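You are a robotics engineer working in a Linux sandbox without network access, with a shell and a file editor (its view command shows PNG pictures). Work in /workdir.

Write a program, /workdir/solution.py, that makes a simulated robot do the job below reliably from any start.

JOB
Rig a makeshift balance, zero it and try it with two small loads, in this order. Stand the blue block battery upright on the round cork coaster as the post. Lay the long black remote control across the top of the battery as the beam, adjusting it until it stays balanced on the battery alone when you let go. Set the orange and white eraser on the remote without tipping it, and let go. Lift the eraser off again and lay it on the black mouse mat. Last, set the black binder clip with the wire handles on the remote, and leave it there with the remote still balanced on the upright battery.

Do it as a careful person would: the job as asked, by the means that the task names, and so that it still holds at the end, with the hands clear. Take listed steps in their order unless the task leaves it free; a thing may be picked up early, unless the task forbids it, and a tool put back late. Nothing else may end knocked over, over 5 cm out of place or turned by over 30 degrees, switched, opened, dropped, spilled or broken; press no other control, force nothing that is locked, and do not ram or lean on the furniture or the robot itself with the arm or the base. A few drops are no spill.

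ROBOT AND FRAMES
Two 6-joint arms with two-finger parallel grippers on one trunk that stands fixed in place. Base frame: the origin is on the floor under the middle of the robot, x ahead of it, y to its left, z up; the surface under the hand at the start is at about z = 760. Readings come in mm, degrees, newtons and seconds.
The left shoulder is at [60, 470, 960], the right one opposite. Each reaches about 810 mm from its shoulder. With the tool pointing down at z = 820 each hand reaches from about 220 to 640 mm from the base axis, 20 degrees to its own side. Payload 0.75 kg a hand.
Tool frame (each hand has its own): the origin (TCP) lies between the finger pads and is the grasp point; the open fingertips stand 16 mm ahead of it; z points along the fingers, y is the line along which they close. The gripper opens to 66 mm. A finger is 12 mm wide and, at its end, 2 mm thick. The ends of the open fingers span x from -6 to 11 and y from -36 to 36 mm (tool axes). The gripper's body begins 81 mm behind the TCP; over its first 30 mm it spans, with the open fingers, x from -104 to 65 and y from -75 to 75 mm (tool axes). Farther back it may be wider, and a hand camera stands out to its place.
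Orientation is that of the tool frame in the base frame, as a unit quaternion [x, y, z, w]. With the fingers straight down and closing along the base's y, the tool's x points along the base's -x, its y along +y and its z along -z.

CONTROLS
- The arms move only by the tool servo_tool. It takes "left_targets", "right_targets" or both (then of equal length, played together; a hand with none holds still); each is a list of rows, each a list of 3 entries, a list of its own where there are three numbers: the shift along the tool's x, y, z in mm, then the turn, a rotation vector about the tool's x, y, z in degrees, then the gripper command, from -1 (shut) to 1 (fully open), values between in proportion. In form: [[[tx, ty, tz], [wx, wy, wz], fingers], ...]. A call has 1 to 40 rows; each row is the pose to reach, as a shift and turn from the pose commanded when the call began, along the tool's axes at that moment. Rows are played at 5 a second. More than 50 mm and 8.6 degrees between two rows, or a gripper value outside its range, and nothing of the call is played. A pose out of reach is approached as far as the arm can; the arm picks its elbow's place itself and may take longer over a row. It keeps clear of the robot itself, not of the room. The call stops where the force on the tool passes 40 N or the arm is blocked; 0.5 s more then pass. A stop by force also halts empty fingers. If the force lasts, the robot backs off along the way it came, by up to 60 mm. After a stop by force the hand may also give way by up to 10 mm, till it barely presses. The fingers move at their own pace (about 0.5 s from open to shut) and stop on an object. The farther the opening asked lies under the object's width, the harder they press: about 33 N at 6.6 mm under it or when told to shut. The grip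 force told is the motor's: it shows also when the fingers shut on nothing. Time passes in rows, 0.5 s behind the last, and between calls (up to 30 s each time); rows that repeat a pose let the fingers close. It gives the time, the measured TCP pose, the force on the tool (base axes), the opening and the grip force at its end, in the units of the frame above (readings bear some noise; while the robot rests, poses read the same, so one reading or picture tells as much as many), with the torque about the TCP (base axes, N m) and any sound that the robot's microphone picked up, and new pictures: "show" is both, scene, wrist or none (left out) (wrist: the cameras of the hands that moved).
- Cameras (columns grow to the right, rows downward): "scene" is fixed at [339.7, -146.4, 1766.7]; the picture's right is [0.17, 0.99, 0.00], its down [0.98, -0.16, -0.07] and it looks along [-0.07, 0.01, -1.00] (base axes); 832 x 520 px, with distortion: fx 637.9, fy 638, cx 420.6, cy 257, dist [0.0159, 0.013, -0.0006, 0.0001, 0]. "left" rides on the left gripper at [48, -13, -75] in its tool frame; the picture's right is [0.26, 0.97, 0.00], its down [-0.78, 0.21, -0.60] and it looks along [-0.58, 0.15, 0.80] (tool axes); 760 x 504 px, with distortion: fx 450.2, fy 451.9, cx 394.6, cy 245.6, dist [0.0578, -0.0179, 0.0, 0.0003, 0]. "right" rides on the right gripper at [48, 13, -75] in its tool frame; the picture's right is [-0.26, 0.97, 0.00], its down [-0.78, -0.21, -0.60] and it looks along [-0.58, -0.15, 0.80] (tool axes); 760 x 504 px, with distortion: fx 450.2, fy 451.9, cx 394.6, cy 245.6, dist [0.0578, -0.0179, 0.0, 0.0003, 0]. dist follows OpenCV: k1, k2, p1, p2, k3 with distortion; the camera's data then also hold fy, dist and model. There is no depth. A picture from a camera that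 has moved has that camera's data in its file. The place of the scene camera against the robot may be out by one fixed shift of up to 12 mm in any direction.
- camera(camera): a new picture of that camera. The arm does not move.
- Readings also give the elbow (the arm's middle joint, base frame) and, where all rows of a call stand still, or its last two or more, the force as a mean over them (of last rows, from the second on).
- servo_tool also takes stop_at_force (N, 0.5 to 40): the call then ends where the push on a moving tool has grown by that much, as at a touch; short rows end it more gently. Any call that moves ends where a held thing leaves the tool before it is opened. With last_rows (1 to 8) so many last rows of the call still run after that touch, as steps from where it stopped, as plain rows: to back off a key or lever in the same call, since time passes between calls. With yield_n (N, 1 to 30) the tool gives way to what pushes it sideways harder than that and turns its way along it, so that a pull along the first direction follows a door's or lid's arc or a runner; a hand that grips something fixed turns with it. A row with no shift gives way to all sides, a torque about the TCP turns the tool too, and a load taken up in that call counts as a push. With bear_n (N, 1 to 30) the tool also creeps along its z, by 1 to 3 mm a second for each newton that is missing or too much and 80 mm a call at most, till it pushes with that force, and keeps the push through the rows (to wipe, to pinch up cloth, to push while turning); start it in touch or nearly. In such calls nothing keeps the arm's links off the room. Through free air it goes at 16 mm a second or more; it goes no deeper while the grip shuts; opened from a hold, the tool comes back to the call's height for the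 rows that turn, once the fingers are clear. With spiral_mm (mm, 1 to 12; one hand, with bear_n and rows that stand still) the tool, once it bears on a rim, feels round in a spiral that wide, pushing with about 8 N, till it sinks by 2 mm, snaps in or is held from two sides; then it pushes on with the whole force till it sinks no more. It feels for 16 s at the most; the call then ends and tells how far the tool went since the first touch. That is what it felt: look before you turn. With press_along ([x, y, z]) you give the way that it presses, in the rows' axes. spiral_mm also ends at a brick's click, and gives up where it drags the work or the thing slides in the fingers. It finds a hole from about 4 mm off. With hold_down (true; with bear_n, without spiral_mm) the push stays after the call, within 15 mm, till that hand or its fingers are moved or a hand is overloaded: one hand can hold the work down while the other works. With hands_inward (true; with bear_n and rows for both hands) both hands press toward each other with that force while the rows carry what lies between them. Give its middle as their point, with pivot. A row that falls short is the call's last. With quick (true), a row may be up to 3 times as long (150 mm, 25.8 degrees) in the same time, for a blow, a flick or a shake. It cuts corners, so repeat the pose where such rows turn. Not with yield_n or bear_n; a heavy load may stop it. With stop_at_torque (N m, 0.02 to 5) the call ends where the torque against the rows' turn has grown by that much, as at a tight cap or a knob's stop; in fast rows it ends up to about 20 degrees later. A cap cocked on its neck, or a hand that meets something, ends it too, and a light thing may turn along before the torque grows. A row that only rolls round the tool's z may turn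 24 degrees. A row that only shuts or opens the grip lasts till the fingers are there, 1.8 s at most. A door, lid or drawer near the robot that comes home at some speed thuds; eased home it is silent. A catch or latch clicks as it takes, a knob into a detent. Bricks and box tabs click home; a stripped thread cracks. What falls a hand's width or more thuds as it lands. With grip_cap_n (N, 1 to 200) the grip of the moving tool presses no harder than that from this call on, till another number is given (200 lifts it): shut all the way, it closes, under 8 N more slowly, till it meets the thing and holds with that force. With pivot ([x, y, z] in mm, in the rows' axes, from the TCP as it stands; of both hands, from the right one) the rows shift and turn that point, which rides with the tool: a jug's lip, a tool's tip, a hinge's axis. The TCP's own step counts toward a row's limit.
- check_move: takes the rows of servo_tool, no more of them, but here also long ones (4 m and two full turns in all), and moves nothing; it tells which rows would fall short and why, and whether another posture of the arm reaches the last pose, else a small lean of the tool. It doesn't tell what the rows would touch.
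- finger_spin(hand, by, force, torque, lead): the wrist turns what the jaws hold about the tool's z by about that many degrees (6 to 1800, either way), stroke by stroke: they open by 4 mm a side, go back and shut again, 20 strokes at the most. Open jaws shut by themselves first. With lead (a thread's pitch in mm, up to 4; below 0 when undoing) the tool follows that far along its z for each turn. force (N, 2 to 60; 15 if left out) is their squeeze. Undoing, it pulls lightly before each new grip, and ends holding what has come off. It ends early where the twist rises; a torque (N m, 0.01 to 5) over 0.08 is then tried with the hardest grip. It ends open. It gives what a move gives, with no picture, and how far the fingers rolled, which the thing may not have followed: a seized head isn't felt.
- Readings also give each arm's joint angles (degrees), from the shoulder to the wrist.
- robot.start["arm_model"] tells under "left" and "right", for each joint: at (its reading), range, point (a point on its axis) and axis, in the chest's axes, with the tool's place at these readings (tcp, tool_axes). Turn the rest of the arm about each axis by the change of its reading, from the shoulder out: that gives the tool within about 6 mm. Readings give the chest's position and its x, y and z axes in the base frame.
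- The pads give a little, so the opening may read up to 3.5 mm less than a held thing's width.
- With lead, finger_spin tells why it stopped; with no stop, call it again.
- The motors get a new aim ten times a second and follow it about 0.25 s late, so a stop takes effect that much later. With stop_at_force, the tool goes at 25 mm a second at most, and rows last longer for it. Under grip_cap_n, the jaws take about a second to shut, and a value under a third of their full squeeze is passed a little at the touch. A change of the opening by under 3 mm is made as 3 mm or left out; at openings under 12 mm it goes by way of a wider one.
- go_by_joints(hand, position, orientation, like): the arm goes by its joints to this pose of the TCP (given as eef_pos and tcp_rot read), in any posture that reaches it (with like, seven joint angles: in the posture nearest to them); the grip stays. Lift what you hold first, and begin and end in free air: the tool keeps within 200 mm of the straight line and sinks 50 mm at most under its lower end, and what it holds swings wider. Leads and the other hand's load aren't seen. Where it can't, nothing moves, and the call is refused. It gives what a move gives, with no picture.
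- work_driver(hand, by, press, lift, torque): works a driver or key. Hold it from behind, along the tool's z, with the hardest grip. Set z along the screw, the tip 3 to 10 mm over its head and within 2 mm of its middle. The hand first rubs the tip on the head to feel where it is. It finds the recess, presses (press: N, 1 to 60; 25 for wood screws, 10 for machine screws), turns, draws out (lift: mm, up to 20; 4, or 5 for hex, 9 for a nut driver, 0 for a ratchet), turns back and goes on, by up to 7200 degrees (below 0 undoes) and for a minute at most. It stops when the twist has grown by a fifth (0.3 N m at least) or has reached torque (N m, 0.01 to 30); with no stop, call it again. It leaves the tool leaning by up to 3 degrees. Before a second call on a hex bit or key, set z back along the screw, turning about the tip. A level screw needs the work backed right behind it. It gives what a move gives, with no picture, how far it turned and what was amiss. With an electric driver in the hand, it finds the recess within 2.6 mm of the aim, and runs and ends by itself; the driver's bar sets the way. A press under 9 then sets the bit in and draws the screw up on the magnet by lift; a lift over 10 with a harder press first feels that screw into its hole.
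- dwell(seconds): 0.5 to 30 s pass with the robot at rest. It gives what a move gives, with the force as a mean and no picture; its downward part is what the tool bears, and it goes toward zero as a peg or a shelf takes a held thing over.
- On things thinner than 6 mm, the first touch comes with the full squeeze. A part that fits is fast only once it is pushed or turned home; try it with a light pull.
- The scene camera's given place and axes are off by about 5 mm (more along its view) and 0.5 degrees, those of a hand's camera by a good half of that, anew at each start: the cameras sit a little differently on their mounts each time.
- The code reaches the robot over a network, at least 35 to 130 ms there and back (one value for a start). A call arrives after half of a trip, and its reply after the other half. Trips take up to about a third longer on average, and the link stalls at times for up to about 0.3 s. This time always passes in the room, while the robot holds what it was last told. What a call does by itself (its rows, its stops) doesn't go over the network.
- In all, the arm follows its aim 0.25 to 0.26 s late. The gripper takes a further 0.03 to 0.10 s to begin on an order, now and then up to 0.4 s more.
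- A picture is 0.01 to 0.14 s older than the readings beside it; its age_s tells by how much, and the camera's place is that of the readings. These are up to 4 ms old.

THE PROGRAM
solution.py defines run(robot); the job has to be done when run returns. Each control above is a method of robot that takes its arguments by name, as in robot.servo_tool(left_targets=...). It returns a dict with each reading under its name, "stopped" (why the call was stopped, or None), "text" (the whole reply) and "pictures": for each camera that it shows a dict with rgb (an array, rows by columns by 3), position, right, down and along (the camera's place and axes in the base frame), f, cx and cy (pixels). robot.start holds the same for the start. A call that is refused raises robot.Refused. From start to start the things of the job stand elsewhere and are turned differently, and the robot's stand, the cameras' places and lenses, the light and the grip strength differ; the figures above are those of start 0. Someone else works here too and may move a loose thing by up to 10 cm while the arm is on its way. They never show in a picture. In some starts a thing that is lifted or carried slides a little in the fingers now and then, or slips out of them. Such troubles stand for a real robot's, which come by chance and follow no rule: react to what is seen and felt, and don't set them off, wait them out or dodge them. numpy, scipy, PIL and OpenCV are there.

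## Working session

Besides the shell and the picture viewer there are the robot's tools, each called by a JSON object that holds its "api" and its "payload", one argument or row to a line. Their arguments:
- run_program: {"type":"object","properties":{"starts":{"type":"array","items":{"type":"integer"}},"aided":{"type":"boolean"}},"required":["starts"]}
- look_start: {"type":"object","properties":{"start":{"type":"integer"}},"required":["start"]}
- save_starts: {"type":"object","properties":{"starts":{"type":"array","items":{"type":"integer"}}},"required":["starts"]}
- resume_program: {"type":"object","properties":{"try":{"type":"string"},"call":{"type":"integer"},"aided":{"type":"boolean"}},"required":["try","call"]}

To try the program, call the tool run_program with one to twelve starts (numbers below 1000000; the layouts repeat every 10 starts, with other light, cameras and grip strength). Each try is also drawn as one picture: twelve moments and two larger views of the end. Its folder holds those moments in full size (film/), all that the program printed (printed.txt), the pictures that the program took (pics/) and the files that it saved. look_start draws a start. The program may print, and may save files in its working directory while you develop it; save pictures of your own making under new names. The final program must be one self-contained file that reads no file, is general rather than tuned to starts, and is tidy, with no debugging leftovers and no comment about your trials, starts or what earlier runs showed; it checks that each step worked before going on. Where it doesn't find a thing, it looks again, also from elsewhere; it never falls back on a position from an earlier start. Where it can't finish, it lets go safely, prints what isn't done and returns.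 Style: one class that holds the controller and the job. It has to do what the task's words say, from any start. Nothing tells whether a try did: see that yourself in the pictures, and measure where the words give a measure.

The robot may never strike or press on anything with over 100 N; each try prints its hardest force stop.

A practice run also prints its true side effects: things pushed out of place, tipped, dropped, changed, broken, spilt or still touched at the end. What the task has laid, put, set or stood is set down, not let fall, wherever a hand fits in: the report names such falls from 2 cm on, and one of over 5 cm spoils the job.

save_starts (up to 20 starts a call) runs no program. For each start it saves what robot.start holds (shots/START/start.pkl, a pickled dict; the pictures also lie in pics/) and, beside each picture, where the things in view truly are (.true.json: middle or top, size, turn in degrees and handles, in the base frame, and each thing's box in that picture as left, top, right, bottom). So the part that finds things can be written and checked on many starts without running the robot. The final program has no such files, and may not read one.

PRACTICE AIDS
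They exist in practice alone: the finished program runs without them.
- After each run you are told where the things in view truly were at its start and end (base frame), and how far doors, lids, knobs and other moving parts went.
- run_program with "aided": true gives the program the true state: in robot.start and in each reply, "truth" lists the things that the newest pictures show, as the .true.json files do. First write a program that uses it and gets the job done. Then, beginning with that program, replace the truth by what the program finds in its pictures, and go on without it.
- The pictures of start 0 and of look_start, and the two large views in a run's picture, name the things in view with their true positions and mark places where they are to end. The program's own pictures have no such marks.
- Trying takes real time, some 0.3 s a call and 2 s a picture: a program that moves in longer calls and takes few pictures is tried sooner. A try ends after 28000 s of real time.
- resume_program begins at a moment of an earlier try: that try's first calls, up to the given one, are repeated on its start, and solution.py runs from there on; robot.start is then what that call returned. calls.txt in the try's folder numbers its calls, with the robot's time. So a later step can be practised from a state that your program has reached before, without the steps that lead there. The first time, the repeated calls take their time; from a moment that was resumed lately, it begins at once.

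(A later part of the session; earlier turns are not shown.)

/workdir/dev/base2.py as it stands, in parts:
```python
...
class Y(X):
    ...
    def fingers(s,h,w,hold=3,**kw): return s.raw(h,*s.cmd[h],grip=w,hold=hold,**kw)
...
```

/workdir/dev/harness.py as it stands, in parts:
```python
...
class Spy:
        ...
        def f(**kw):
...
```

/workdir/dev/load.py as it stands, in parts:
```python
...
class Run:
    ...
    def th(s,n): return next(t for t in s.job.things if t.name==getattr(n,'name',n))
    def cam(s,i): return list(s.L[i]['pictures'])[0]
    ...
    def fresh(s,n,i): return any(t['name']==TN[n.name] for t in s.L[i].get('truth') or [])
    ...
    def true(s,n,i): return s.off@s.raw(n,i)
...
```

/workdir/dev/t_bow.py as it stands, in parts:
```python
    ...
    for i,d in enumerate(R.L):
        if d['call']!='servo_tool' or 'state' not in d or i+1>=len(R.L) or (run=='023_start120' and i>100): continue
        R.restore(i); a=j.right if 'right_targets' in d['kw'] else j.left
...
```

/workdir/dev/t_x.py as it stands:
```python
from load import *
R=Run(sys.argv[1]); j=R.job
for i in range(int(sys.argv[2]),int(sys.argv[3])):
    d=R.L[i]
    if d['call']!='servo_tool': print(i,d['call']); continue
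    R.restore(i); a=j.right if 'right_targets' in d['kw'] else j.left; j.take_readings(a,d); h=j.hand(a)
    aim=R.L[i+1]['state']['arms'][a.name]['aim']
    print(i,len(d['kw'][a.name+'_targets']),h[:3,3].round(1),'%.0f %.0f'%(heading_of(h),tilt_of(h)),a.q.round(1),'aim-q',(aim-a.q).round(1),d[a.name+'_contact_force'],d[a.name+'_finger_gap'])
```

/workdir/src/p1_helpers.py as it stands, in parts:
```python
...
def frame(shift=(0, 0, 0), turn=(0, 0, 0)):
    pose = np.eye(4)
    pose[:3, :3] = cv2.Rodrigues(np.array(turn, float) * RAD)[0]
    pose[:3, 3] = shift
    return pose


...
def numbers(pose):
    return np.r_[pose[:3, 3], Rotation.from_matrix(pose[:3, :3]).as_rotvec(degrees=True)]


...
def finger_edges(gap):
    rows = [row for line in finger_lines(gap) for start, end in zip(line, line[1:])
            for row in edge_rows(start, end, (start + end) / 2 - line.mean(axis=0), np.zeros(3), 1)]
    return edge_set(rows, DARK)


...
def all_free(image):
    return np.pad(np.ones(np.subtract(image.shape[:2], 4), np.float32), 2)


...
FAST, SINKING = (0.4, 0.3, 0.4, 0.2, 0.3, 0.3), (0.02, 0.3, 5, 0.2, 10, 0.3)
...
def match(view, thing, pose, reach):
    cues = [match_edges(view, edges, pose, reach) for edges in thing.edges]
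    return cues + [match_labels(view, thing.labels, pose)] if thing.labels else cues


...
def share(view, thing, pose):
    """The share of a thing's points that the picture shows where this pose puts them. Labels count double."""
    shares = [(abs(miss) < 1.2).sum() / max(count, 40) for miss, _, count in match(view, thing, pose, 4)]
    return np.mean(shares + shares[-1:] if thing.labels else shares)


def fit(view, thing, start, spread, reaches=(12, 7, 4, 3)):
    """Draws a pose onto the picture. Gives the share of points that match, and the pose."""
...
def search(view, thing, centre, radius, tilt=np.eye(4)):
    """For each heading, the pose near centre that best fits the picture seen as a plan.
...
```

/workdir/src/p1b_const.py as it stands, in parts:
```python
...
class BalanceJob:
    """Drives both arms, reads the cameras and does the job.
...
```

View /tmp/a.png

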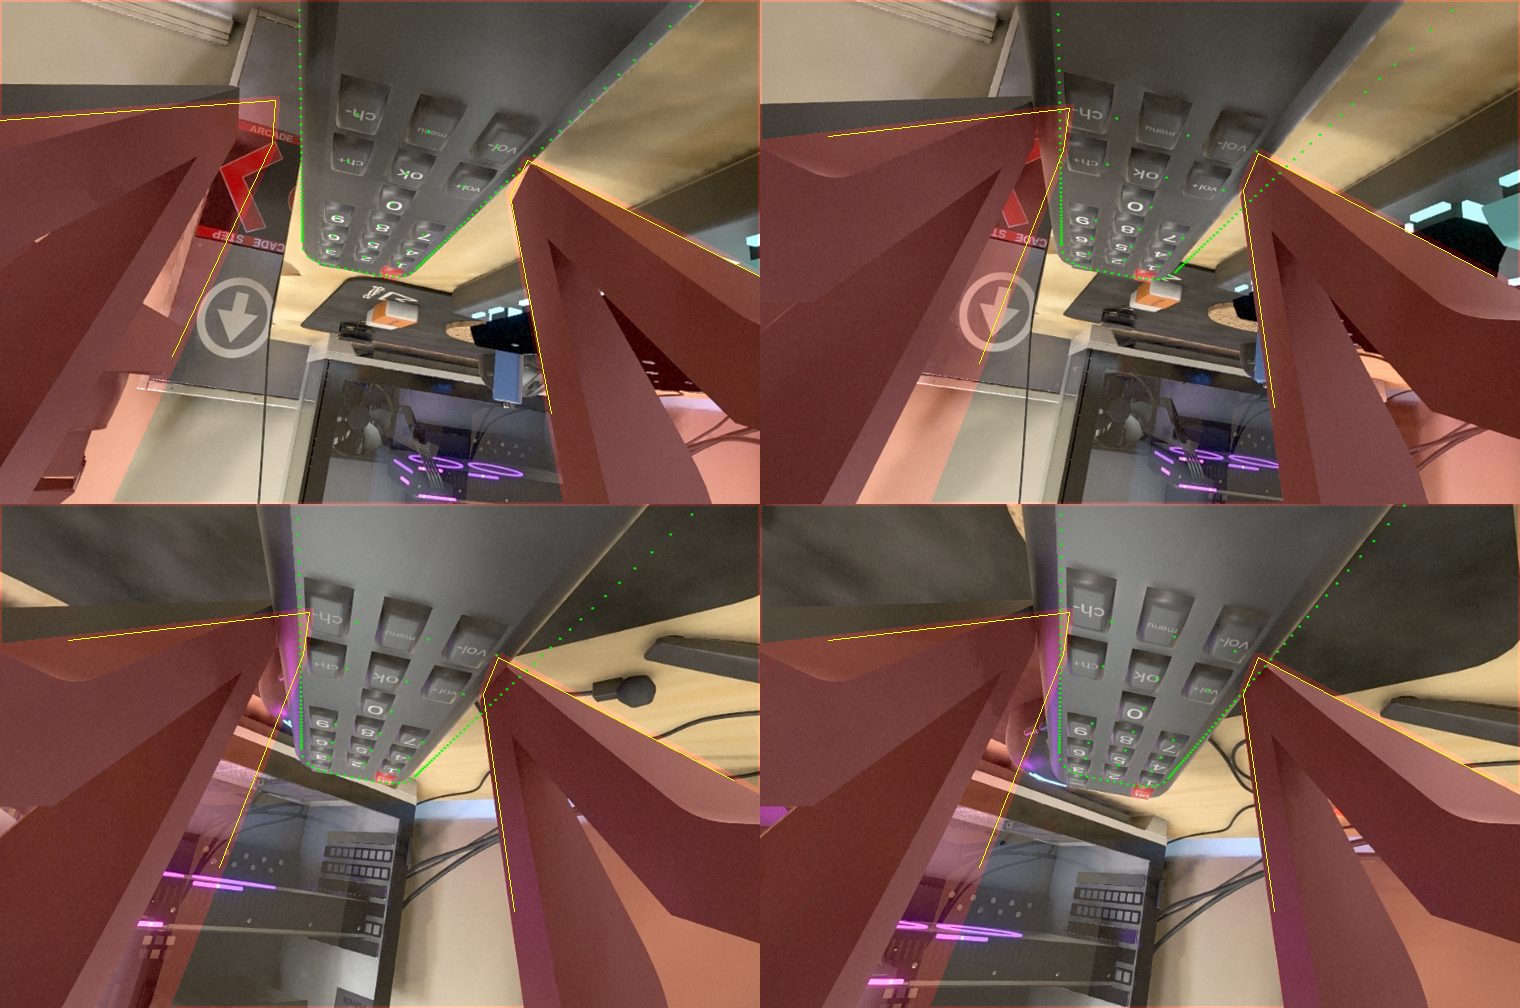

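```bash
cd /workdir/dev; cat > t_fing.py <<'E'
from load import *
seen=set()
for run in sorted(os.listdir('/workdir/runs')):
    if run[:3] not in sys.argv[1].split(','): continue
    try: R=Run(run)
    except Exception as e: continue
    key=run.split('_')[1]
    if key in seen: continue
    seen.add(key); j=R.job; fresh=BalanceJob(Record(start=R.L[0]))
    for name in ('left','right'):
        idx=[i for i in R.idx if i<=R.cal and R.cam(i)==name][-7:]
        views=[R.view(i) for i in idx]; arm=getattr(fresh,name); gap=views[-1].gap
        rgb=np.max([v.rgb for v in views],axis=0)
        view=Record(**dict(vars(views[0]),rgb=rgb,free=all_free(rgb),pose=np.eye(4)))
        F=Record(edges=[finger_edges(gap)],labels=[]); lim=((4,4,4,.3,.3,.3),(35,25,15,8,4,3))
        m,p=fit(view,F,arm.fingers,*lim)
        t=time.time(); fits=[fit(view,F,arm.fingers@frame(s),*lim) for s in product((-5,0,5),repeat=3)]
        m2,p2=max(fits,key=lambda f:f[0]); n=sum(norm((f[1]-p2)[:3,3])<0.7 for f in fits)
        wrong=max([f[0] for f in fits if norm((f[1]-p2)[:3,3])>2]+[0])
        print(run,name,'%.2f'%m,numbers(inv(arm.fingers)@p),'multi %.2f'%m2,numbers(inv(p)@p2)[:3],n,'best wrong %.2f %.1fs'%(wrong,time.time()-t))
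E
(python3 t_fing.py 015,013 > /tmp/c1.txt 2>&1 &  python3 t_fing.py 020,021,022,024 > /tmp/c2.txt 2>&1; wait); cat /tmp/c1.txt /tmp/c2.txt
```

```text
013_start1 left 0.68 [ 0.32 -2.55 -2.87 -0.09 -0.16  0.18] multi 0.68 [-0.00  0.00 -0.00] 21 best wrong 0.50 0.4s
013_start1 right 0.89 [ 2.07  0.01 -2.01 -0.10 -0.31  0.12] multi 0.89 [-0.00 -0.00  0.00] 18 best wrong 0.82 0.4s
013_start2 left 0.71 [ 2.42 -2.05 -7.21 -0.03 -0.14 -0.10] multi 0.71 [-0.00 -0.00 -0.00] 18 best wrong 0.49 0.4s
013_start2 right 0.86 [ 0.12 -2.57 -1.45 -0.43 -0.02  0.23] multi 0.86 [ 0.00 -0.00 -0.00] 18 best wrong 0.77 0.5s
013_start3 left 0.75 [ 1.03 -0.12  0.66 -0.09  0.03 -0.30] multi 0.75 [-0.00 -0.00  0.00] 16 best wrong 0.64 0.5s
013_start3 right 0.85 [ 1.50  0.78 -0.63 -0.34 -0.09  0.22] multi 0.85 [-0.00  0.00  0.00] 21 best wrong 0.80 0.5s
013_start4 left 0.79 [-3.87  1.05  6.11  0.38 -0.32 -0.19] multi 0.79 [-0.00 -0.00 -0.00] 17 best wrong 0.47 0.5s
013_start4 right 0.91 [ 4.96 -2.85 -3.04 -0.20  0.03  0.36] multi 0.91 [-0.00  0.00  0.00] 17 best wrong 0.72 0.5s
013_start5 left 0.71 [ 0.15  0.38  1.65  0.18 -0.14 -0.14] multi 0.72 [ 0.00 -0.00 -0.00] 19 best wrong 0.57 0.5s
013_start5 right 0.87 [-3.39 -1.59 -1.28 -0.22  0.04 -0.14] multi 0.87 [ 0.00  0.00 -0.01] 18 best wrong 0.55 0.5s
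013_start6 left 0.85 [-0.51 -1.50 -2.23  0.17 -0.21  0.25] multi 0.85 [ 0.00  0.00 -0.00] 16 best wrong 0.65 0.5s
013_start6 right 0.83 [-2.32 -2.27 -4.47 -0.50 -0.07  0.10] multi 0.83 [ 0.00 -0.00 -0.00] 17 best wrong 0.56 0.4s
015_start100 left 0.77 [ 4.76  1.68 -0.84  0.10 -0.15 -0.41] multi 0.77 [ 0.00 -0.00 -0.00] 16 best wrong 0.36 0.4s
015_start100 right 0.83 [ 0.15 -2.50 -3.86 -0.56 -0.39  0.11] multi 0.83 [-0.00 -0.00  0.00] 18 best wrong 0.77 0.4s
015_start101 left 0.70 [-0.39  0.02 -2.80  0.29 -0.32  0.14] multi 0.70 [-0.00 -0.00 -0.00] 21 best wrong 0.50 0.4s
015_start101 right 0.90 [-1.81  2.06  1.88 -0.44 -0.38  0.12] multi 0.90 [-0.00  0.00 -0.00] 16 best wrong 0.57 0.4s
015_start102 left 0.73 [-1.20 -0.68  0.30 -0.04 -0.11 -0.07] multi 0.73 [-0.00 -0.00 -0.00] 21 best wrong 0.59 0.4s
015_start102 right 0.87 [-2.30  0.00  0.41 -0.37 -0.14 -0.03] multi 0.87 [ 0.00 -0.00 -0.00] 16 best wrong 0.82 0.4s
015_start103 left 0.79 [-1.93  0.46  3.84  0.02 -0.01 -0.10] multi 0.79 [ 0.00  0.00 -0.00] 13 best wrong 0.66 0.5s
015_start103 right 0.84 [-1.61 -0.50 -3.42 -0.52 -0.01  0.19] multi 0.84 [-0.00 -0.00 -0.00] 18 best wrong 0.79 0.5s
015_start104 left 0.66 [-1.34 -0.90 -0.85  0.08 -0.28  0.06] multi 0.66 [-0.00 -0.00 -0.00] 14 best wrong 0.55 0.6s
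015_start104 right 0.87 [ 3.09  1.75 -1.60 -0.11 -0.28  0.02] multi 0.87 [ 0.00 -0.00 -0.00] 12 best wrong 0.81 0.7s
015_start105 left 0.74 [ 2.27 -2.58 -1.01  0.35 -0.22  0.04] multi 0.74 [-0.00 -0.00  0.00] 14 best wrong 0.52 0.8s
015_start105 right 0.87 [-0.37 -0.36 -2.81 -0.38 -0.17  0.29] multi 0.87 [-0.00 -0.00 -0.00] 19 best wrong 0.78 0.8s
015_start106 left 0.88 [-2.52  0.43  4.20  0.21 -0.06 -0.15] multi 0.88 [ 0.00 -0.00 -0.00] 21 best wrong 0.57 0.8s
015_start106 right 0.88 [-0.40 -2.01  0.67 -0.42 -0.39 -0.02] multi 0.88 [-0.00 -0.00  0.00] 18 best wrong 0.64 0.8s
015_start107 left 0.73 [ 1.72 -0.84 -2.04  0.31 -0.30 -0.26] multi 0.73 [-0.00 -0.00  0.00] 22 best wrong 0.44 0.8s
015_start107 right 0.88 [-1.67  2.98  0.56 -0.46 -0.43  0.24] multi 0.88 [-0.00  0.00 -0.00] 13 best wrong 0.55 0.8s
015_start108 left 0.72 [-0.76 -0.83 -0.26  0.23 -0.32 -0.02] multi 0.72 [-0.00 -0.00 -0.00] 20 best wrong 0.51 0.8s
015_start108 right 0.89 [-0.65 -0.42  1.42 -0.36 -0.10  0.19] multi 0.89 [ 0.00 -0.00 -0.00] 19 best wrong 0.80 0.8s
015_start109 left 0.73 [-1.81  2.04 -3.03  0.06  0.33 -0.03] multi 0.73 [-0.00 -0.00  0.00] 18 best wrong 0.60 0.8s
015_start109 right 0.89 [-4.32  1.13  3.15 -0.57 -0.00  0.09] multi 0.89 [-0.00  0.00 -0.00] 13 best wrong 0.61 0.8s
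020_start111 left 0.76 [-2.17  0.10 -5.32  0.13  0.11 -0.24] multi 0.76 [ 0.00  0.00 -0.00] 16 best wrong 0.60 0.4s
020_start111 right 0.85 [  5.59  -0.96 -10.24  -0.46  -0.31   0.65] multi 0.85 [-0.00  0.00  0.00] 15 best wrong 0.80 0.4s
020_start114 left 0.65 [ 2.04  1.08 -3.25  0.21 -0.28  0.02] multi 0.65 [-0.00 -0.00  0.00] 18 best wrong 0.55 0.4s
020_start114 right 0.89 [ 2.12 -0.70 -1.95 -0.27 -0.74 -0.27] multi 0.89 [-0.00 -0.00  0.00] 18 best wrong 0.82 0.7s
020_start117 left 0.77 [-5.28  1.44 -4.48 -0.10  0.31 -0.04] multi 0.77 [-0.00 -0.00  0.00] 14 best wrong 0.55 0.4s
020_start117 right 0.92 [-5.48 -1.28  3.84 -0.37 -0.03  0.29] multi 0.92 [-0.00 -0.00 -0.00] 12 best wrong 0.61 0.5s
020_start118 left 0.77 [ 0.69 -0.41 -1.11  0.12 -0.46  0.01] multi 0.77 [-0.00 -0.00 -0.00] 23 best wrong 0.57 0.5s
020_start118 right 0.91 [ 1.33  0.95  0.50 -0.38  0.05 -0.08] multi 0.91 [-0.00  0.00  0.00] 17 best wrong 0.81 0.5s
021_start100 left 0.72 [ 4.76  1.68 -0.82  0.08 -0.15 -0.42] multi 0.72 [ 0.00  0.00 -0.00] 18 best wrong 0.31 0.5s
021_start100 right 0.83 [ 0.17 -2.51 -3.84 -0.59 -0.42  0.10] multi 0.83 [-0.00 -0.00 -0.00] 19 best wrong 0.62 0.5s
021_start102 left 0.75 [-1.20 -0.67  0.26 -0.00 -0.08 -0.05] multi 0.75 [-0.00 -0.00 -0.00] 21 best wrong 0.56 0.4s
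021_start102 right 0.89 [-2.30 -0.00  0.44 -0.39 -0.15 -0.04] multi 0.89 [-0.00 -0.00 -0.00] 17 best wrong 0.81 0.4s
021_start113 left 0.70 [-2.67  2.99 -4.21  0.17  0.24 -0.35] multi 0.71 [ 0.00  0.00 -0.00] 17 best wrong 0.49 0.4s
021_start113 right 0.78 [-2.30 -1.96 -4.28 -0.38  0.46 -0.10] multi 0.78 [-0.00 -0.00 -0.00] 18 best wrong 0.53 0.4s
022_start120 left 0.79 [-4.20 -0.16  5.64  0.42 -0.13 -0.20] multi 0.79 [ 0.00 -0.00 -0.00] 20 best wrong 0.54 0.5s
022_start120 right 0.88 [ 0.18  0.26 -0.80 -0.57 -0.30 -0.10] multi 0.88 [-0.00 -0.00  0.00] 18 best wrong 0.79 0.4s
022_start123 left 0.74 [-5.07 -0.55 -2.08 -0.04  0.16 -0.11] multi 0.74 [-0.00 -0.00 -0.00] 14 best wrong 0.52 0.4s
022_start123 right 0.88 [ 1.45  5.15  1.62 -0.04 -0.31  0.19] multi 0.88 [-0.00  0.00  0.00] 12 best wrong 0.61 0.5s
022_start125 left 0.79 [-1.34  1.01 -1.74  0.28 -0.13  0.13] multi 0.79 [-0.00 -0.00 -0.00] 21 best wrong 0.52 0.5s
022_start125 right 0.90 [ 3.22 -2.49 -4.64 -0.29 -0.05 -0.05] multi 0.90 [-0.00  0.00  0.00] 19 best wrong 0.82 0.5s
022_start129 left 0.75 [-2.62 -0.42 -0.28  0.30  0.22  0.16] multi 0.75 [-0.00 -0.00 -0.00] 17 best wrong 0.59 0.5s
022_start129 right 0.86 [ 3.58 -1.98 -1.36 -0.31 -0.58  0.19] multi 0.86 [-0.00  0.00  0.00] 18 best wrong 0.75 0.6s
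024_start131 left 0.73 [ 7.38 -0.07 -7.39  0.29 -0.52 -0.16] multi 0.73 [ 0.00 -0.00 -0.00] 16 best wrong 0.60 0.6s
024_start131 right 0.88 [ 1.15  3.34 -4.24 -0.03 -0.36 -0.10] multi 0.88 [-0.00 -0.00  0.00] 13 best wrong 0.81 0.5s
024_start132 left 0.42 [ -0.11   0.71 -10.47   0.03   0.39   1.01] multi 0.82 [-5.77 -4.78 13.12] 10 best wrong 0.51 0.5s
024_start132 right 0.88 [-0.44  3.11 -1.19 -0.37 -0.36  0.06] multi 0.88 [-0.00 -0.00  0.00] 16 best wrong 0.57 0.6s
024_start134 left 0.82 [ 1.41 -2.21 -2.23  0.10 -0.15 -0.21] multi 0.82 [ 0.00  0.00 -0.00] 19 best wrong 0.60 0.5s
024_start134 right 0.81 [-0.04 -1.50 -6.65 -0.57 -0.41  0.22] multi 0.81 [-0.00 -0.00 -0.00] 19 best wrong 0.78 0.7s
024_start136 left 0.80 [-0.47  0.79 -0.36  0.20 -0.10 -0.28] multi 0.80 [-0.00  0.00 -0.00] 20 best wrong 0.59 0.5s
024_start136 right 0.86 [ 1.52 -5.38 -6.09 -0.75 -0.24  0.12] multi 0.86 [-0.00 -0.00 -0.00] 21 best wrong 0.77 0.5s
024_start137 left 0.72 [ 0.34  2.95  0.13 -0.09 -0.61  0.31] multi 0.72 [-0.00 -0.00  0.00] 17 best wrong 0.50 0.6s
024_start137 right 0.86 [-2.13  0.11 -3.03 -0.07  0.18  0.40] multi 0.86 [ 0.00 -0.00 -0.00] 17 best wrong 0.83 0.5s
024_start138 left 0.61 [ 0.09  0.63 -3.92  0.39 -0.27 -0.03] multi 0.61 [-0.00 -0.00  0.00] 16 best wrong 0.47 0.5s
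024_start138 right 0.89 [ 1.10  1.60 -1.32  0.08 -0.22  0.04] multi 0.89 [-0.00 -0.00  0.00] 16 best wrong 0.83 0.5s
```

```bash
cd /workdir/dev; cat > t_fing2.py <<'E'
from load import *
for run,name in (('024_start137','right'),('024_start134','right'),('022_start125','right'),('013_start1','right'),('024_start132','left'),('024_start138','left'),('015_start104','left')):
    R=Run(run); j=R.job; fresh=BalanceJob(Record(start=R.L[0]))
    idx=[i for i in R.idx if i<=R.cal and R.cam(i)==name][-7:]
    views=[R.view(i) for i in idx]; arm=getattr(fresh,name); gap=views[-1].gap
    rgb=np.max([v.rgb for v in views],axis=0)
    view=Record(**dict(vars(views[0]),rgb=rgb,free=all_free(rgb),pose=np.eye(4)))
    F=Record(edges=[finger_edges(gap)],labels=[]); lim=((4,4,4,.3,.3,.3),(35,25,15,8,4,3))
    fits=sorted([fit(view,F,arm.fingers@frame(s),*lim) for s in product((-5,0,5),repeat=3)],key=lambda f:-f[0])
    p=fits[0][1]; print(run,name); groups=[]
    for m,q in fits:
        for g in groups:
            if norm((g[1]-q)[:3,3])<0.5: g[2]+=1; break
        else: groups.append([m,q,1])
    for m,q,n in groups[:4]: print('    %.2f'%m,n,numbers(inv(p)@q))
E
python3 t_fing2.py
```

```text
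024_start137 right
    0.86 17 [ 0.00 -0.00  0.00 -0.00 -0.00  0.00]
    0.83 2 [-4.41 -2.72 13.77  0.49 -0.19  1.62]
    0.58 1 [ 3.00 -4.07 -9.77  0.40 -0.20  1.34]
    0.55 4 [ 1.96  0.29 10.05 -0.07 -0.39 -0.15]
024_start134 right
    0.81 19 [ 0.00 -0.00  0.00 -0.00 -0.00 -0.00]
    0.78 2 [-4.57 -2.51 14.29  0.47 -0.31  1.61]
    0.59 1 [ 2.16  1.20 -6.59 -0.20  0.05 -0.72]
    0.54 5 [ 2.01  0.29 10.79 -0.03 -0.45 -0.01]
022_start125 right
    0.90 19 [ 0.00 -0.00  0.00 -0.00 -0.00  0.00]
    0.82 2 [-5.06 -2.44 14.15  0.57 -0.27  2.15]
    0.47 1 [-6.37  6.29 14.75  0.35  0.11  0.05]
    0.40 2 [ -2.16  -0.53 -14.31  -0.06  -0.26   0.10]
013_start1 right
    0.89 18 [ 0.00  0.00  0.00 -0.00 -0.00 -0.00]
    0.82 2 [-4.70 -2.67 13.73  0.61 -0.22  1.98]
    0.68 1 [-2.39  3.38  7.63 -0.21  0.18 -1.37]
    0.63 1 [ 2.34 -3.29 -7.58  0.71 -0.07  1.52]
024_start132 left
    0.82 10 [ 0.00  0.00  0.00  0.00  0.00 -0.00]
    0.51 1 [ 4.24 -0.52 22.35  0.24 -0.27  0.35]
    0.50 1 [ 0.73 -0.16  2.92  0.25 -0.27  0.39]
    0.49 3 [  4.69   6.25 -15.32  -0.40  -0.33  -1.78]
024_start138 left
    0.61 16 [-0.00 -0.00  0.00  0.00 -0.00  0.00]
    0.47 3 [ 1.61 -0.13  9.14 -0.01 -0.15 -0.20]
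    0.47 1 [-2.80 -2.55  6.47 -0.25  0.06 -0.42]
    0.44 2 [  5.41   5.49 -13.98  -0.32   0.30  -0.01]
015_start104 left
    0.66 14 [ 0.00  0.00  0.00  0.00 -0.00 -0.00]
    0.55 1 [-2.67 -3.54  8.28  0.05  0.38  1.16]
    0.49 2 [ 1.47 -0.10  7.56  0.08 -0.28 -0.07]
    0.49 2 [ 1.26 -0.08  6.18  0.11 -0.30 -0.00]
```

```bash
cd /workdir; awk '($1>=160&&$1<=235)||($1=="EVENT"&&$2>=160&&$2<=235)' runs/024_start125/trace.txt | cut -c1-170; cd dev; python3 t_x.py 024_start125 170 206 | cut -c1-160
```

```text
165   342 touch 13 steps [ 0.5 -0.2  1.8] > [-0.8 -0.7 -2.2]
168   348   load remote control gap 45.60 loose 0.78 at [ 342.0  116.6  777.1] -78 tilt 0.9 | true-est [-0.6  0.8 -0.6] yaw -1 tilt 1
168   348      tight 0.78
EVENT 172 364s SLID remote control [-2.0 -1.0 -5.0] tilt 0>1 yaw -168.0>-138.0 at [480.0, -7.0, 837.0]
176   373   load remote control gap 45.60 loose 0.85 at [485.4  -5.0 837.2] -47 tilt 0.2 | true-est [-0.8  0.7 -6.7] yaw -0 tilt 1
176   373      tight 0.77
177   373   measure right battery 0.77 at [488.0  -5.7 769.1] 36 tilt 0.0 | true-est [-0.9  1.7 -0.1] yaw 7 tilt 0
EVENT 201 406s MOVED battery [ 1.0 -4.0  0.0] tilt 1>0 yaw -47.0>-47.0 at [483.0, -11.0, 793.0]
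204   409 touch 11 steps [ 1.4 -0.4  5.8] > [ 2.4 -0.7  5.8]
205   409   load remote control gap 45.60 loose 0.86 at [485.7  -6.0 818.1] -47 tilt 0.2 | true-est [-1.1  0.5 -0.6] yaw -0 tilt 1
205   409      tight 0.29
EVENT 205 409s refit remote control [-0.4  0.0 -5.2 -0.2  0.5  0.0]
206   409   measure right battery 0.85 at [486.7  -8.9 769.0] 34 tilt 0.0 | true-est [ 0.7  1.9  0.0] yaw 9 tilt 0
213   429   spot right remote control 0.75 at [486.6  -5.0 817.3] -48 tilt 0.0 | true-est [-0.9 -0.9  0.2] yaw -0 tilt 0
213   429 PROGRESS 3
215   436   spot right eraser 0.86/0.49 at [ 384.3    2.3  763.4] 91 tilt 0.0 | true-est [ 0.3  0.0 -0.4] yaw -0 tilt 0
215   436 plan eraser 0.00 cost 9 lean 24 heading 91>42 strain 0 0
215   436 plan eraser 0.00 cost 9 lean 24 heading 91>42 strain 0 0
218   445   measure right eraser 0.82 at [ 385.5    0.7  763.4] 90 tilt 0.1 | true-est [ 1.9  1.2 -0.4] yaw 0 tilt 0
231   466   measure right eraser 0.32 at [ 385.3    0.4  763.5] 91 tilt 0.1 | true-est [ 2.2  1.0 -0.5] yaw -1 tilt 0
234   472   load eraser gap 21.40 loose 0.94 at [384.5  -0.1 781.2] 90 tilt 0.2 | true-est [ 2.7  1.3 -0.2] yaw -0 tilt 0
234   472      tight 0.94
170 19 [ 352.50   28.30  792.90] -56 24 [56.70 33.20 94.90  1.20 29.10 -4.70] aim-q [ 0.20 -0.60 -0.10  0.40 -0.20 -0.40] [4.2, -4.2, -0.9] 45.6
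171 12 [ 352.80   29.00  835.30] -56 23 [56.50 28.70 93.20  1.10 35.70 -4.70] aim-q [ 0.20 -0.80  0.10  0.00 -0.40 -0.10] [4.7, -7.5, -1.8] 45.6
172 26 [483.70  -3.90 835.90] -48 23 [48.40 49.00 55.50  0.80 52.80 -3.60] aim-q [ 0.10 -0.90  0.30 -0.20 -0.50  0.20] [9.0, -12.2, 1.1] 45.6
173 23 [351.60 -91.90 886.70] 41 35 [ 56.10  11.50 114.30 -22.90  23.40  32.90] aim-q [-0.10 -0.10 -0.10  0.30  0.00 -0.50] [1.3, 2.4, 3.1] 66.0
174 5 [351.40 -91.20 874.80] 42 35 [ 56.00  12.90 115.00 -24.10  21.40  34.00] aim-q [ 0.10 -0.20 -0.10 -0.10  0.30  0.10] [1.6, 4.8, -1.0] 66.0
175 5 [484.80  -4.30 838.50] -47 24 [48.30 48.90 55.30  0.80 52.90 -3.30] aim-q [ 0.20 -0.90  0.70 -0.30 -0.70  0.20] [-9.9, 9.8, -1.1] 45.6
176 camera
177 camera
178 8 [483.10  -2.10 825.60] -47 23 [48.40 49.30 57.10  0.60 50.90 -3.10] aim-q [ 0.20 -0.60 -0.30 -0.20 -0.20 -0.00] [-3.8, 4.9, -2.1] 45.6
179 5 [485.00  -3.90 825.30] -47 24 [48.40 49.70 56.40  0.40 50.90 -3.00] aim-q [ 0.10 -0.50 -0.10 -0.00 -0.20 -0.20] [6.1, -5.7, 1.5] 45.6
180 5 [485.10  -3.80 825.00] -47 24 [48.40 49.80 56.40  0.40 50.80 -3.10] aim-q [ 0.20 -0.30 -0.20 -0.00 -0.10 -0.10] [5.2, -3.8, 1.6] 45.6
181 5 [485.30  -4.20 825.10] -47 24 [48.40 49.90 56.20  0.40 51.00 -3.10] aim-q [ 0.20 -0.30 -0.00  0.00 -0.40 -0.20] [-14.0, 16.9, -1.3] 45.6
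182 5 [485.70  -4.30 824.60] -47 24 [48.40 49.90 56.30  0.40 50.70 -3.00] aim-q [ 0.20 -0.20 -0.10  0.10 -0.20 -0.30] [3.4, -3.3, 1.7] 45.6
183 5 [485.10  -4.30 825.20] -47 24 [48.40 49.80 56.30  0.40 50.90 -3.10] aim-q [ 0.10 -0.10 -0.00  0.10 -0.40 -0.30] [-15.0, 15.5, -1.0] 45.6
184 5 [486.50  -5.70 825.20] -47 24 [48.30 50.10 55.90  0.80 50.70 -3.40] aim-q [ 0.20 -0.20  0.40 -0.20 -0.20 -0.00] [9.9, -10.2, 5.3] 45.6
185 5 [486.30  -5.30 825.10] -47 24 [48.40 50.00 55.90  0.50 50.80 -3.20] aim-q [ 0.20 -0.20  0.30  0.00 -0.20 -0.20] [6.4, -5.9, 4.4] 45.6
186 5 [485.50  -4.50 824.90] -47 24 [48.40 49.90 56.10  0.40 51.00 -3.20] aim-q [ 0.20 -0.10  0.30  0.10 -0.40 -0.20] [-11.6, 14.4, 0.1] 45.6
187 5 [486.50  -5.50 824.20] -47 24 [48.40 50.00 56.30  0.50 50.20 -3.20] aim-q [ 0.20 -0.20  0.20  0.10  0.30 -0.20] [-0.1, -0.6, 1.4] 45.6
188 5 [485.60  -4.40 824.80] -47 24 [48.40 50.00 56.10  0.40 51.00 -3.10] aim-q [ 0.20 -0.10  0.40  0.10 -0.20 -0.30] [-5.2, 6.3, 0.6] 45.6
189 5 [485.80  -4.60 824.40] -47 24 [48.30 50.00 56.00  0.60 50.90 -3.30] aim-q [ 0.20 -0.20  0.40  0.00 -0.10 -0.10] [10.2, -11.1, 3.5] 45.6
190 5 [485.30  -4.20 824.50] -47 24 [48.40 49.70 56.70  0.40 50.30 -3.10] aim-q [ 0.20  0.20 -0.10  0.20  0.40 -0.30] [-6.5, 8.4, 1.2] 45.6
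191 5 [485.00  -4.40 824.70] -47 24 [48.40 49.90 56.30  0.40 50.90 -3.10] aim-q [ 0.10 -0.00  0.10  0.20 -0.10 -0.30] [-15.0, 16.0, 1.0] 45.6
192 5 [485.00  -4.70 824.70] -47 24 [48.40 50.00 55.90  0.50 51.20 -3.10] aim-q [ 0.10 -0.10  0.50  0.20 -0.40 -0.40] [-14.0, 15.8, 0.4] 45.6
193 5 [484.80  -4.80 824.70] -47 24 [48.40 50.00 56.00  0.40 51.10 -3.10] aim-q [ 0.10 -0.10  0.40  0.30 -0.40 -0.50] [-8.0, 10.3, 0.8] 45.6
194 1 [484.80  -5.20 824.70] -47 24 [48.50 50.00 56.00  0.40 51.00 -3.00] aim-q [ 0.00  1.10  0.40  0.30 -0.20 -0.50] [2.4, -2.7, 10.6] 45.6
195 1 [485.00  -5.40 824.60] -47 24 [48.50 50.00 56.00  0.50 50.90 -3.20] aim-q [ 0.10  1.20  0.40  0.20 -0.20 -0.40] [2.2, -2.4, 9.8] 45.6
196 1 [485.20  -5.60 824.60] -47 24 [48.50 50.00 56.00  0.50 50.80 -3.10] aim-q [ 0.10  1.30  0.40  0.20 -0.00 -0.40] [1.1, 0.1, 10.1] 45.6
197 1 [485.30  -5.70 824.50] -47 24 [48.50 50.10 56.00  0.50 50.80 -3.10] aim-q [ 0.10  1.30  0.40  0.20 -0.10 -0.40] [-12.0, 13.1, 8.1] 45.6
198 1 [485.50  -5.80 824.50] -47 24 [48.50 50.10 55.90  0.50 50.90 -3.10] aim-q [ 0.10  1.40  0.50  0.20 -0.10 -0.40] [-11.0, 11.5, 9.6] 45.6
199 1 [485.50  -5.80 824.40] -47 24 [48.50 50.00 56.10  0.40 50.60 -3.00] aim-q [ 0.00  1.50  0.40  0.30  0.10 -0.60] [-0.9, 0.0, 12.1] 45.6
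200 1 [485.70  -6.10 824.40] -47 24 [48.50 50.00 56.20  0.50 50.40 -3.00] aim-q [ 0.10  1.70  0.30  0.20  0.30 -0.50] [6.4, -7.4, 12.9] 45.6
201 1 [486.00  -6.40 824.30] -47 24 [48.50 50.10 56.10  0.40 50.30 -3.00] aim-q [ 0.10  1.70  0.30  0.30  0.50 -0.50] [-10.0, 11.7, 9.2] 45.6
202 1 [485.90  -6.30 824.30] -47 24 [48.50 50.10 56.00  0.50 50.50 -3.00] aim-q [ 0.10  1.80  0.40  0.20  0.30 -0.50] [-12.0, 15.0, 10.3] 45.6
203 1 [485.90  -6.30 824.30] -47 24 [48.50 50.10 56.00  0.50 50.50 -3.00] aim-q [ 0.10  1.80  0.40  0.20  0.30 -0.50] [-0.5, 0.2, 13.2] 45.6
204 2 [485.30  -5.60 824.70] -47 24 [48.50 50.00 56.00  0.50 50.80 -3.10] aim-q [ 0.10  1.00  0.40  0.20 -0.10 -0.40] [-13.3, 15.4, 4.4] 45.6
205 camera
```

```bash
cd /workdir/dev; cat > t_fast.py <<'E'
from load import *
from collections import defaultdict
out=defaultdict(list)
for run in sorted(os.listdir('/workdir/runs')):
    if run[:3] not in sys.argv[1].split(',') or run in('024_start132','023_start120'): continue
    R=Run(run); j=R.job
    for l in R.trace.splitlines():
        m=re.match(r' *(\d+) +\d+ +load ([a-z ]+) gap',l)
        if not m: continue
        i=int(m.group(1)); v=R.view(i); th=v.load
        if not th or not R.fresh(th,i): continue
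        a,p=fit(v,th,th.pose,FAST); b,p2=fit(v,th,th.pose,FAST,(4,3,3)); c=share(v,th,th.pose)
        e=numbers(inv(th.pose)@R.true(th,i))[:3]
        out[th.name].append((a,b,c,run[2:].replace('start',''),i,numbers(inv(th.pose)@p),norm(numbers(inv(th.pose)@p2)[:3]),e))
pickle.dump(dict(out),open(sys.argv[2],'wb'))
E
(python3 t_fast.py 020,021,022 /tmp/f1.pkl &  python3 t_fast.py 023,024 /tmp/f2.pkl; wait); python3 - <<'E'
import pickle,numpy as np
np.set_printoptions(suppress=True,linewidth=190,precision=1,floatmode='fixed',sign=' ')
A,B=[pickle.load(open(f,'rb')) for f in('/tmp/f1.pkl','/tmp/f2.pkl')]
for k in A:
    rows=A[k]+B.get(k,[]); print(k,len(rows),'medians',np.median([r[:3] for r in rows],0).round(2),'move pct',np.percentile([np.linalg.norm(r[5][:3]) for r in rows],[50,80,90]))
    for r in sorted(rows,key=lambda r:-np.linalg.norm(r[5][:3]))[:(10 if k[0]=='r' else 6)]: print('   %.2f %.2f %.2f'%r[:3],*r[3:6],'%.1f'%r[6],r[7])
E
```

```text
battery 94 medians [ 0.8  0.8  0.7] move pct [ 0.5  0.8  1.0]
   0.64 0.43 0.41 4_136 64 [-1.1  0.6 -2.4 -0.2 -0.3  0.0] 0.6 [ 2.1  1.2 -4.1]
   0.63 0.42 0.25 1_100 75 [-0.7  0.6 -2.2 -0.2 -0.3 -0.1] 1.1 [ 2.4  1.8 -2.6]
   0.18 0.01 0.01 3_125 80 [-1.8 -0.9  0.2  0.1 -0.4 -0.3] 0.1 [ 2.8 -0.5 -0.0]
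   0.79 0.79 0.20 4_125 67 [-1.4  0.2 -0.6  0.4 -0.3  0.1] 1.5 [-3.2 -1.8  0.3]
   0.16 0.08 0.01 3_125 63 [-1.5 -0.2 -0.2  0.0 -0.1 -0.2] 1.2 [ 3.7 -0.5 -7.3]
   0.70 0.76 0.09 4_125 81 [-1.2  0.1 -0.5  0.4 -0.3  0.0] 1.3 [-3.4 -1.7  0.0]
remote control 95 medians [ 0.8  0.8  0.7] move pct [ 0.5  1.0  2.0]
   0.77 0.22 0.12 4_125 176 [-1.6  0.2 -4.0 -0.2 -0.5 -0.3] 2.1 [-0.8  0.7 -6.7]
   0.54 0.42 0.17 1_114 179 [-1.6  0.5 -3.5  0.2  0.2  0.3] 2.4 [-1.1  0.4 -7.4]
   0.85 0.81 0.27 2_125 137 [-0.4  0.0 -3.5 -0.3 -0.2  0.1] 3.1 [-0.6  1.1 -4.1]
   0.30 0.16 0.20 4_134 143 [-1.7  0.3 -2.5 -0.1 -0.5 -0.5] 1.6 [ 0.3  0.8 -7.8]
   0.86 0.83 0.23 0_118 659 [-0.4  0.0 -2.4 -0.3  0.3 -0.0] 2.3 [-1.2  0.8 -3.4]
   0.80 0.81 0.19 0_118 639 [-0.5  0.0 -2.3 -0.4 -0.3 -0.1] 2.4 [-0.5  0.9 -4.2]
   0.67 0.63 0.21 1_114 129 [-1.2  1.3  1.4 -0.1  0.0  0.2] 1.8 [-4.9  0.4  2.9]
   0.66 0.69 0.24 1_114 134 [-1.2  1.5  1.1 -0.3  0.2  0.0] 2.2 [-5.0  0.8  4.0]
   0.78 0.78 0.31 1_102 117 [-0.6 -0.1 -2.0 -0.1 -0.2  0.1] 2.1 [-1.5  1.0 -2.7]
   0.21 0.17 0.18 2_123 127 [-0.9 -0.2  1.8  0.1  0.6  0.1] 1.2 [ 1.4  0.0 -8.0]
eraser 138 medians [ 0.9  0.9  0.5] move pct [ 0.7  1.1  1.5]
   0.79 0.27 0.22 4_131 178 [ 0.1 -0.3 -3.4 -0.1 -0.8 -0.5] 0.7 [ 1.0  0.9 -3.7]
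   0.78 0.42 0.20 1_118 196 [ 0.9 -0.3 -2.9 -0.1  0.7 -0.7] 1.9 [ 1.9 -1.0 -2.4]
   0.90 0.19 0.12 1_118 226 [ 2.2 -0.5  1.9  0.1 -0.3 -1.1] 1.0 [ 1.9 -1.2  3.9]
   0.97 0.82 0.24 2_125 172 [ 0.6 -0.4 -2.4 -0.1 -0.5 -0.6] 2.0 [ 1.8  1.8 -2.2]
   0.95 0.95 0.22 1_100 226 [ 0.4 -0.4 -2.4 -0.2 -0.3 -0.7] 2.4 [ 1.8 -0.4 -0.8]
   0.97 0.35 0.26 2_125 182 [ 0.5 -0.4 -2.3 -0.1  0.2 -0.7] 1.6 [ 1.7  2.1 -1.6]
binder clip 72 medians [ 0.7  0.7  0.6] move pct [ 0.5  1.0  1.4]
   0.51 0.29 0.10 4_131 275 [-0.8 -0.0 -2.7  0.2  0.1  0.7] 0.1 [ 0.2  0.4 -6.2]
   0.65 0.53 0.30 0_117 499 [-1.0  0.7  1.9  0.1  0.6  0.2] 0.5 [ 3.3  1.9 -1.2]
   0.72 0.74 0.56 2_129 248 [-0.9  0.4  1.6  0.3  0.9  0.2] 1.9 [ 1.7  0.9 -3.1]
   0.71 0.66 0.59 2_123 257 [-1.2  0.4  1.2  0.2  0.9  0.1] 1.3 [ 1.5  2.8 -2.2]
   0.73 0.67 0.40 4_136 246 [-1.5  0.3  0.8  0.2  0.8  0.7] 1.5 [ 1.1  1.5 -1.9]
   0.65 0.70 0.32 0_117 478 [-0.6  0.2  1.5 -0.1  0.5 -0.3] 1.9 [ 3.7  1.6 -1.6]
```

```bash
cd /workdir; awk '($1>=165&&$1<=215)||($1=="EVENT"&&$2>=165&&$2<=215)' runs/024_start131/trace.txt | cut -c1-170; cd dev; python3 t_x.py 024_start131 200 212 | cut -c1-160; cat t_fall.py; python3 t_fall.py 024_start131 'remote control' 176 212 | cut -c1-120
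```

```text
166   364   measure right eraser 0.95 at [327.1  -1.2 763.3] 90 tilt 0.1 | true-est [ 2.1 -0.3 -0.3] yaw -0 tilt 0
172   374   measure right eraser 0.84 at [327.2  -1.2 763.6] 91 tilt 0.2 | true-est [ 2.0 -0.2 -0.7] yaw -1 tilt 0
175   380   load eraser gap 21.50 loose 0.90 at [325.9  -3.7 769.0] 90 tilt 1.0 | true-est [ 1.6  0.5 -1.0] yaw -0 tilt 1
175   380      tight 0.86
178   393   load eraser gap 21.50 loose 0.86 at [429.2  -3.6 856.7] 36 tilt 0.3 | true-est [ 1.0  0.9 -3.7] yaw -1 tilt 1
178   393      tight 0.79
178   393   measure right remote control 0.75 at [428.0  -5.0 817.5] 126 tilt 0.1 | true-est [ 1.0  0.0  0.0] yaw -0 tilt 0
206   422 touch 23 steps [ 0.2 -0.1  3.3] > [ 0.6 -0.0 -2.6]
207   422   load eraser gap 21.80 loose 0.81 at [428.5  -4.8 832.2] 36 tilt 0.5 | true-est [ 0.8  1.3  1.8] yaw -0 tilt 0
207   422      tight 0.74
207   422   measure right remote control 0.70 at [428.4  -5.0 817.6] 126 tilt 0.1 | true-est [ 0.6 -0.4 -0.1] yaw -0 tilt 0
EVENT 208 424s MOVED remote control [ 1.0 -0.0  0.0] tilt 0>6 yaw 36.0>36.0 at [430.0, -8.0, 826.0]
EVENT 208 424s MOVED eraser [-0.0 -2.0  0.0] tilt 0>6 yaw -144.0>-144.0 at [429.0, -9.0, 840.0]
EVENT 209 427s MOVED remote control [ 0.0  1.0  0.0] tilt 6>0 yaw 36.0>36.0 at [430.0, -7.0, 826.0]
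EVENT 209 427s MOVED eraser [ 2.0  2.0  0.0] tilt 6>0 yaw -144.0>-144.0 at [431.0, -7.0, 840.0]
212   433   spot right remote control 0.78 at [430.6  -3.1 817.3] 126 tilt 0.1 | true-est [ 0.6  1.1  0.2] yaw 0 tilt 0
214   438   spot right eraser 0.98/0.58 at [429.9  -4.4 834.7] 36 tilt 0.5 | true-est [ 1.1  0.6 -0.7] yaw -1 tilt 0
214   438 PROGRESS 4
200 1 [428.80  -4.40 838.00] 36 15 [52.80 45.60 60.10 -5.30 60.40 23.40] aim-q [-0.00  1.30  0.10 -0.00  0.40 -0.00] [0.6, 0.7, 10.1] 21.8
201 1 [427.90  -4.70 836.10] 36 14 [52.80 45.80 60.10 -5.10 60.50 23.30] aim-q [ 0.00  1.20  0.10 -0.30  0.30  0.00] [-8.6, -11.5, 8.6] 21.8
202 1 [428.00  -4.80 836.10] 36 14 [52.80 45.80 60.10 -5.10 60.50 23.10] aim-q [ 0.00  1.30  0.10 -0.30  0.30  0.20] [-4.0, -6.5, 8.9] 21.8
203 1 [428.20  -4.90 836.00] 36 14 [52.80 45.80 60.10 -5.10 60.50 23.10] aim-q [ 0.10  1.40  0.10 -0.30  0.30  0.20] [-7.3, -9.5, 9.3] 21.8
204 1 [428.30  -5.00 836.00] 36 14 [52.80 45.80 60.00 -5.20 60.60 23.20] aim-q [ 0.00  1.40  0.20 -0.20  0.20  0.20] [-7.2, -9.1, 9.1] 21.8
205 1 [428.40  -4.80 836.00] 36 14 [52.80 45.80 60.10 -5.30 60.50 23.20] aim-q [ 0.00  1.50  0.10 -0.10  0.30  0.10] [-4.9, -7.0, 11.2] 21.8
206 2 [428.20  -5.00 836.10] 36 14 [52.80 45.80 60.00 -5.20 60.60 23.20] aim-q [ 0.00  0.60  0.20 -0.20  0.20  0.10] [-0.4, -0.3, 7.6] 21.8
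207 camera
208 7 [428.00  -4.90 835.90] 36 14 [52.80 45.90 59.90 -5.10 60.70 23.10] aim-q [ 0.00  0.50  0.30 -0.30  0.10  0.20] [-2.7, -3.9, 5.6] 34.5
209 12 [427.30  -5.40 857.20] 37 14 [52.80 44.90 57.40 -4.70 64.70 22.20] aim-q [-0.00 -1.40  0.10 -0.20  0.00  0.50] [12.8, 18.0, 0.5] 34.8
210 7 [425.90  -6.90 886.00] 37 14 [52.80 43.10 55.20 -4.40 68.80 21.90] aim-q [-0.00 -0.60 -0.80 -0.20  0.30  0.00] [3.9, 6.5, -0.4] 65.8
211 14 [356.40 -71.80 983.10] 52 5 [53.40 24.90 67.20 -0.60 82.60  6.60] aim-q [ 0.20 -0.30 -0.80 -0.30  0.40  0.40] [-0.2, -0.9, -2.0] 65.8
from load import *
# re-run spot on all logged spot views of a thing
run,pat=sys.argv[1:3]; R=Run(run); j=R.job; th=next(t for t in j.things if pat in t.name)
for i in R.where('spot.*'+pat)[int(sys.argv[3]):int(sys.argv[4])]:
    v=R.view(i); rec=R.rec(th,i); c=place(R.off,rec['centre']); t0=time.time()
    near=facing(place(v.hand,-(120+.4*th.size[0])*unit(inv(v.arm.fingers)[:3,3])),heading_of(th.pose))
    u=j.uncovered(v,th,near); F=[m(u,th,th.postures[0],near,110) for m in (j.fit_level,j.fit_leaning)]
    print(i,v.arm.name[0],'off %.0f'%norm((c-near[:3,3])[:2]),'tilt',rec['tilt'],' | '.join('%.2f e%.0f t%.0f'%(share(u,th.postures[0],p),norm(place(p,th.size*(0,0,.5))-c),tilt_of(p)) for m,p in F),j.spot(v,th,near,110),'%.1fs'%(time.time()-t0))
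```

```bash
cd /workdir/runs; python3 - <<'E'
import glob,re,collections
out=collections.defaultdict(list)
for f in sorted(glob.glob('02[1-4]*/trace.txt')):
    if '132' in f or '023_start120' in f: continue
    L=open(f).read().splitlines()
    for a,b,c in zip(L,L[1:],L[2:]):
        m=re.search(r'touch (\d+) steps \[(.*?)\] > \[(.*?)\]',a)
        n=re.search(r'load ([a-z ]+) gap.* at \[(.*?)\]',b)
        if m and n:
            z=float(n.group(2).split()[2]); k=n.group(1)+(' high' if z>800 else ' grasp' if n.group(1)[0]=='r' and z>770 else ' low')
            out[k].append('%s:%s'%(m.group(1),m.group(3).split()[2]))
for k,v in out.items(): print(k,' '.join(v))
E
```

```text
battery low 11:0.1 12:0.4 11:0.4 10:0.7 13:0.1 11:0.4 10:0.4 12:0.5 11:0.6 11:0.2 14:0.1 11:-0.5 11:0.7 9:-0.1 14:0.5 11:-0.4 11:0.3 13:0.6 11:0.5 10:0.3 12:0.2 14:0.7 11:0.2 10:-0.2
remote control high 12:0.7 17:2.9 18:1.9 10:0.7 11:0.4 13:0.7 13:0.8 11:4.1 10:0.1 11:0.3 14:1.1 12:-0.5 12:0.7 11:5.8 10:0.5 7:0.2 10:1.6 13:0.2 11:0.5
eraser high 13:-0.9 10:-0.1 10:-0.3 13:-0.9 11:-1.0 12:-0.9 12:-0.6 7:1.1 14:1.2 12:-0.8 13:-1.2 11:-0.4 14:-0.8 6:0.7 23:-2.6 9:-0.7 13:-0.9 12:-0.6 10:-0.2
eraser low 9:0.7 11:-1.3 11:-1.7 13:-1.5 26:-3.9 11:-1.1 13:-1.9 13:-1.7 13:-1.1 11:-1.7 10:-1.6 11:-1.4 13:-1.5 12:-1.1 11:-1.1 11:-0.6 12:-1.5 11:-1.1
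binder clip high 17:1.0 12:0.3 10:0.1 13:-0.1 22:-3.1 10:0.5 11:0.2 6:0.5 10:-0.4 14:1.9 12:-0.1 9:-0.3 14:-0.1 13:-0.0 12:-0.0 13:0.1 13:-0.1 8:0.1
remote control low 9:0.5
remote control grasp 10:-1.0 10:-1.2 9:-0.9 7:0.1 11:-0.7 14:-1.0 10:-0.6 10:-2.4 12:0.6 11:0.9 11:-0.7 11:-1.0 13:-2.2 10:-1.6 10:-1.9 11:-1.5 11:-1.0 10:-0.7
binder clip low 10:0.7
```

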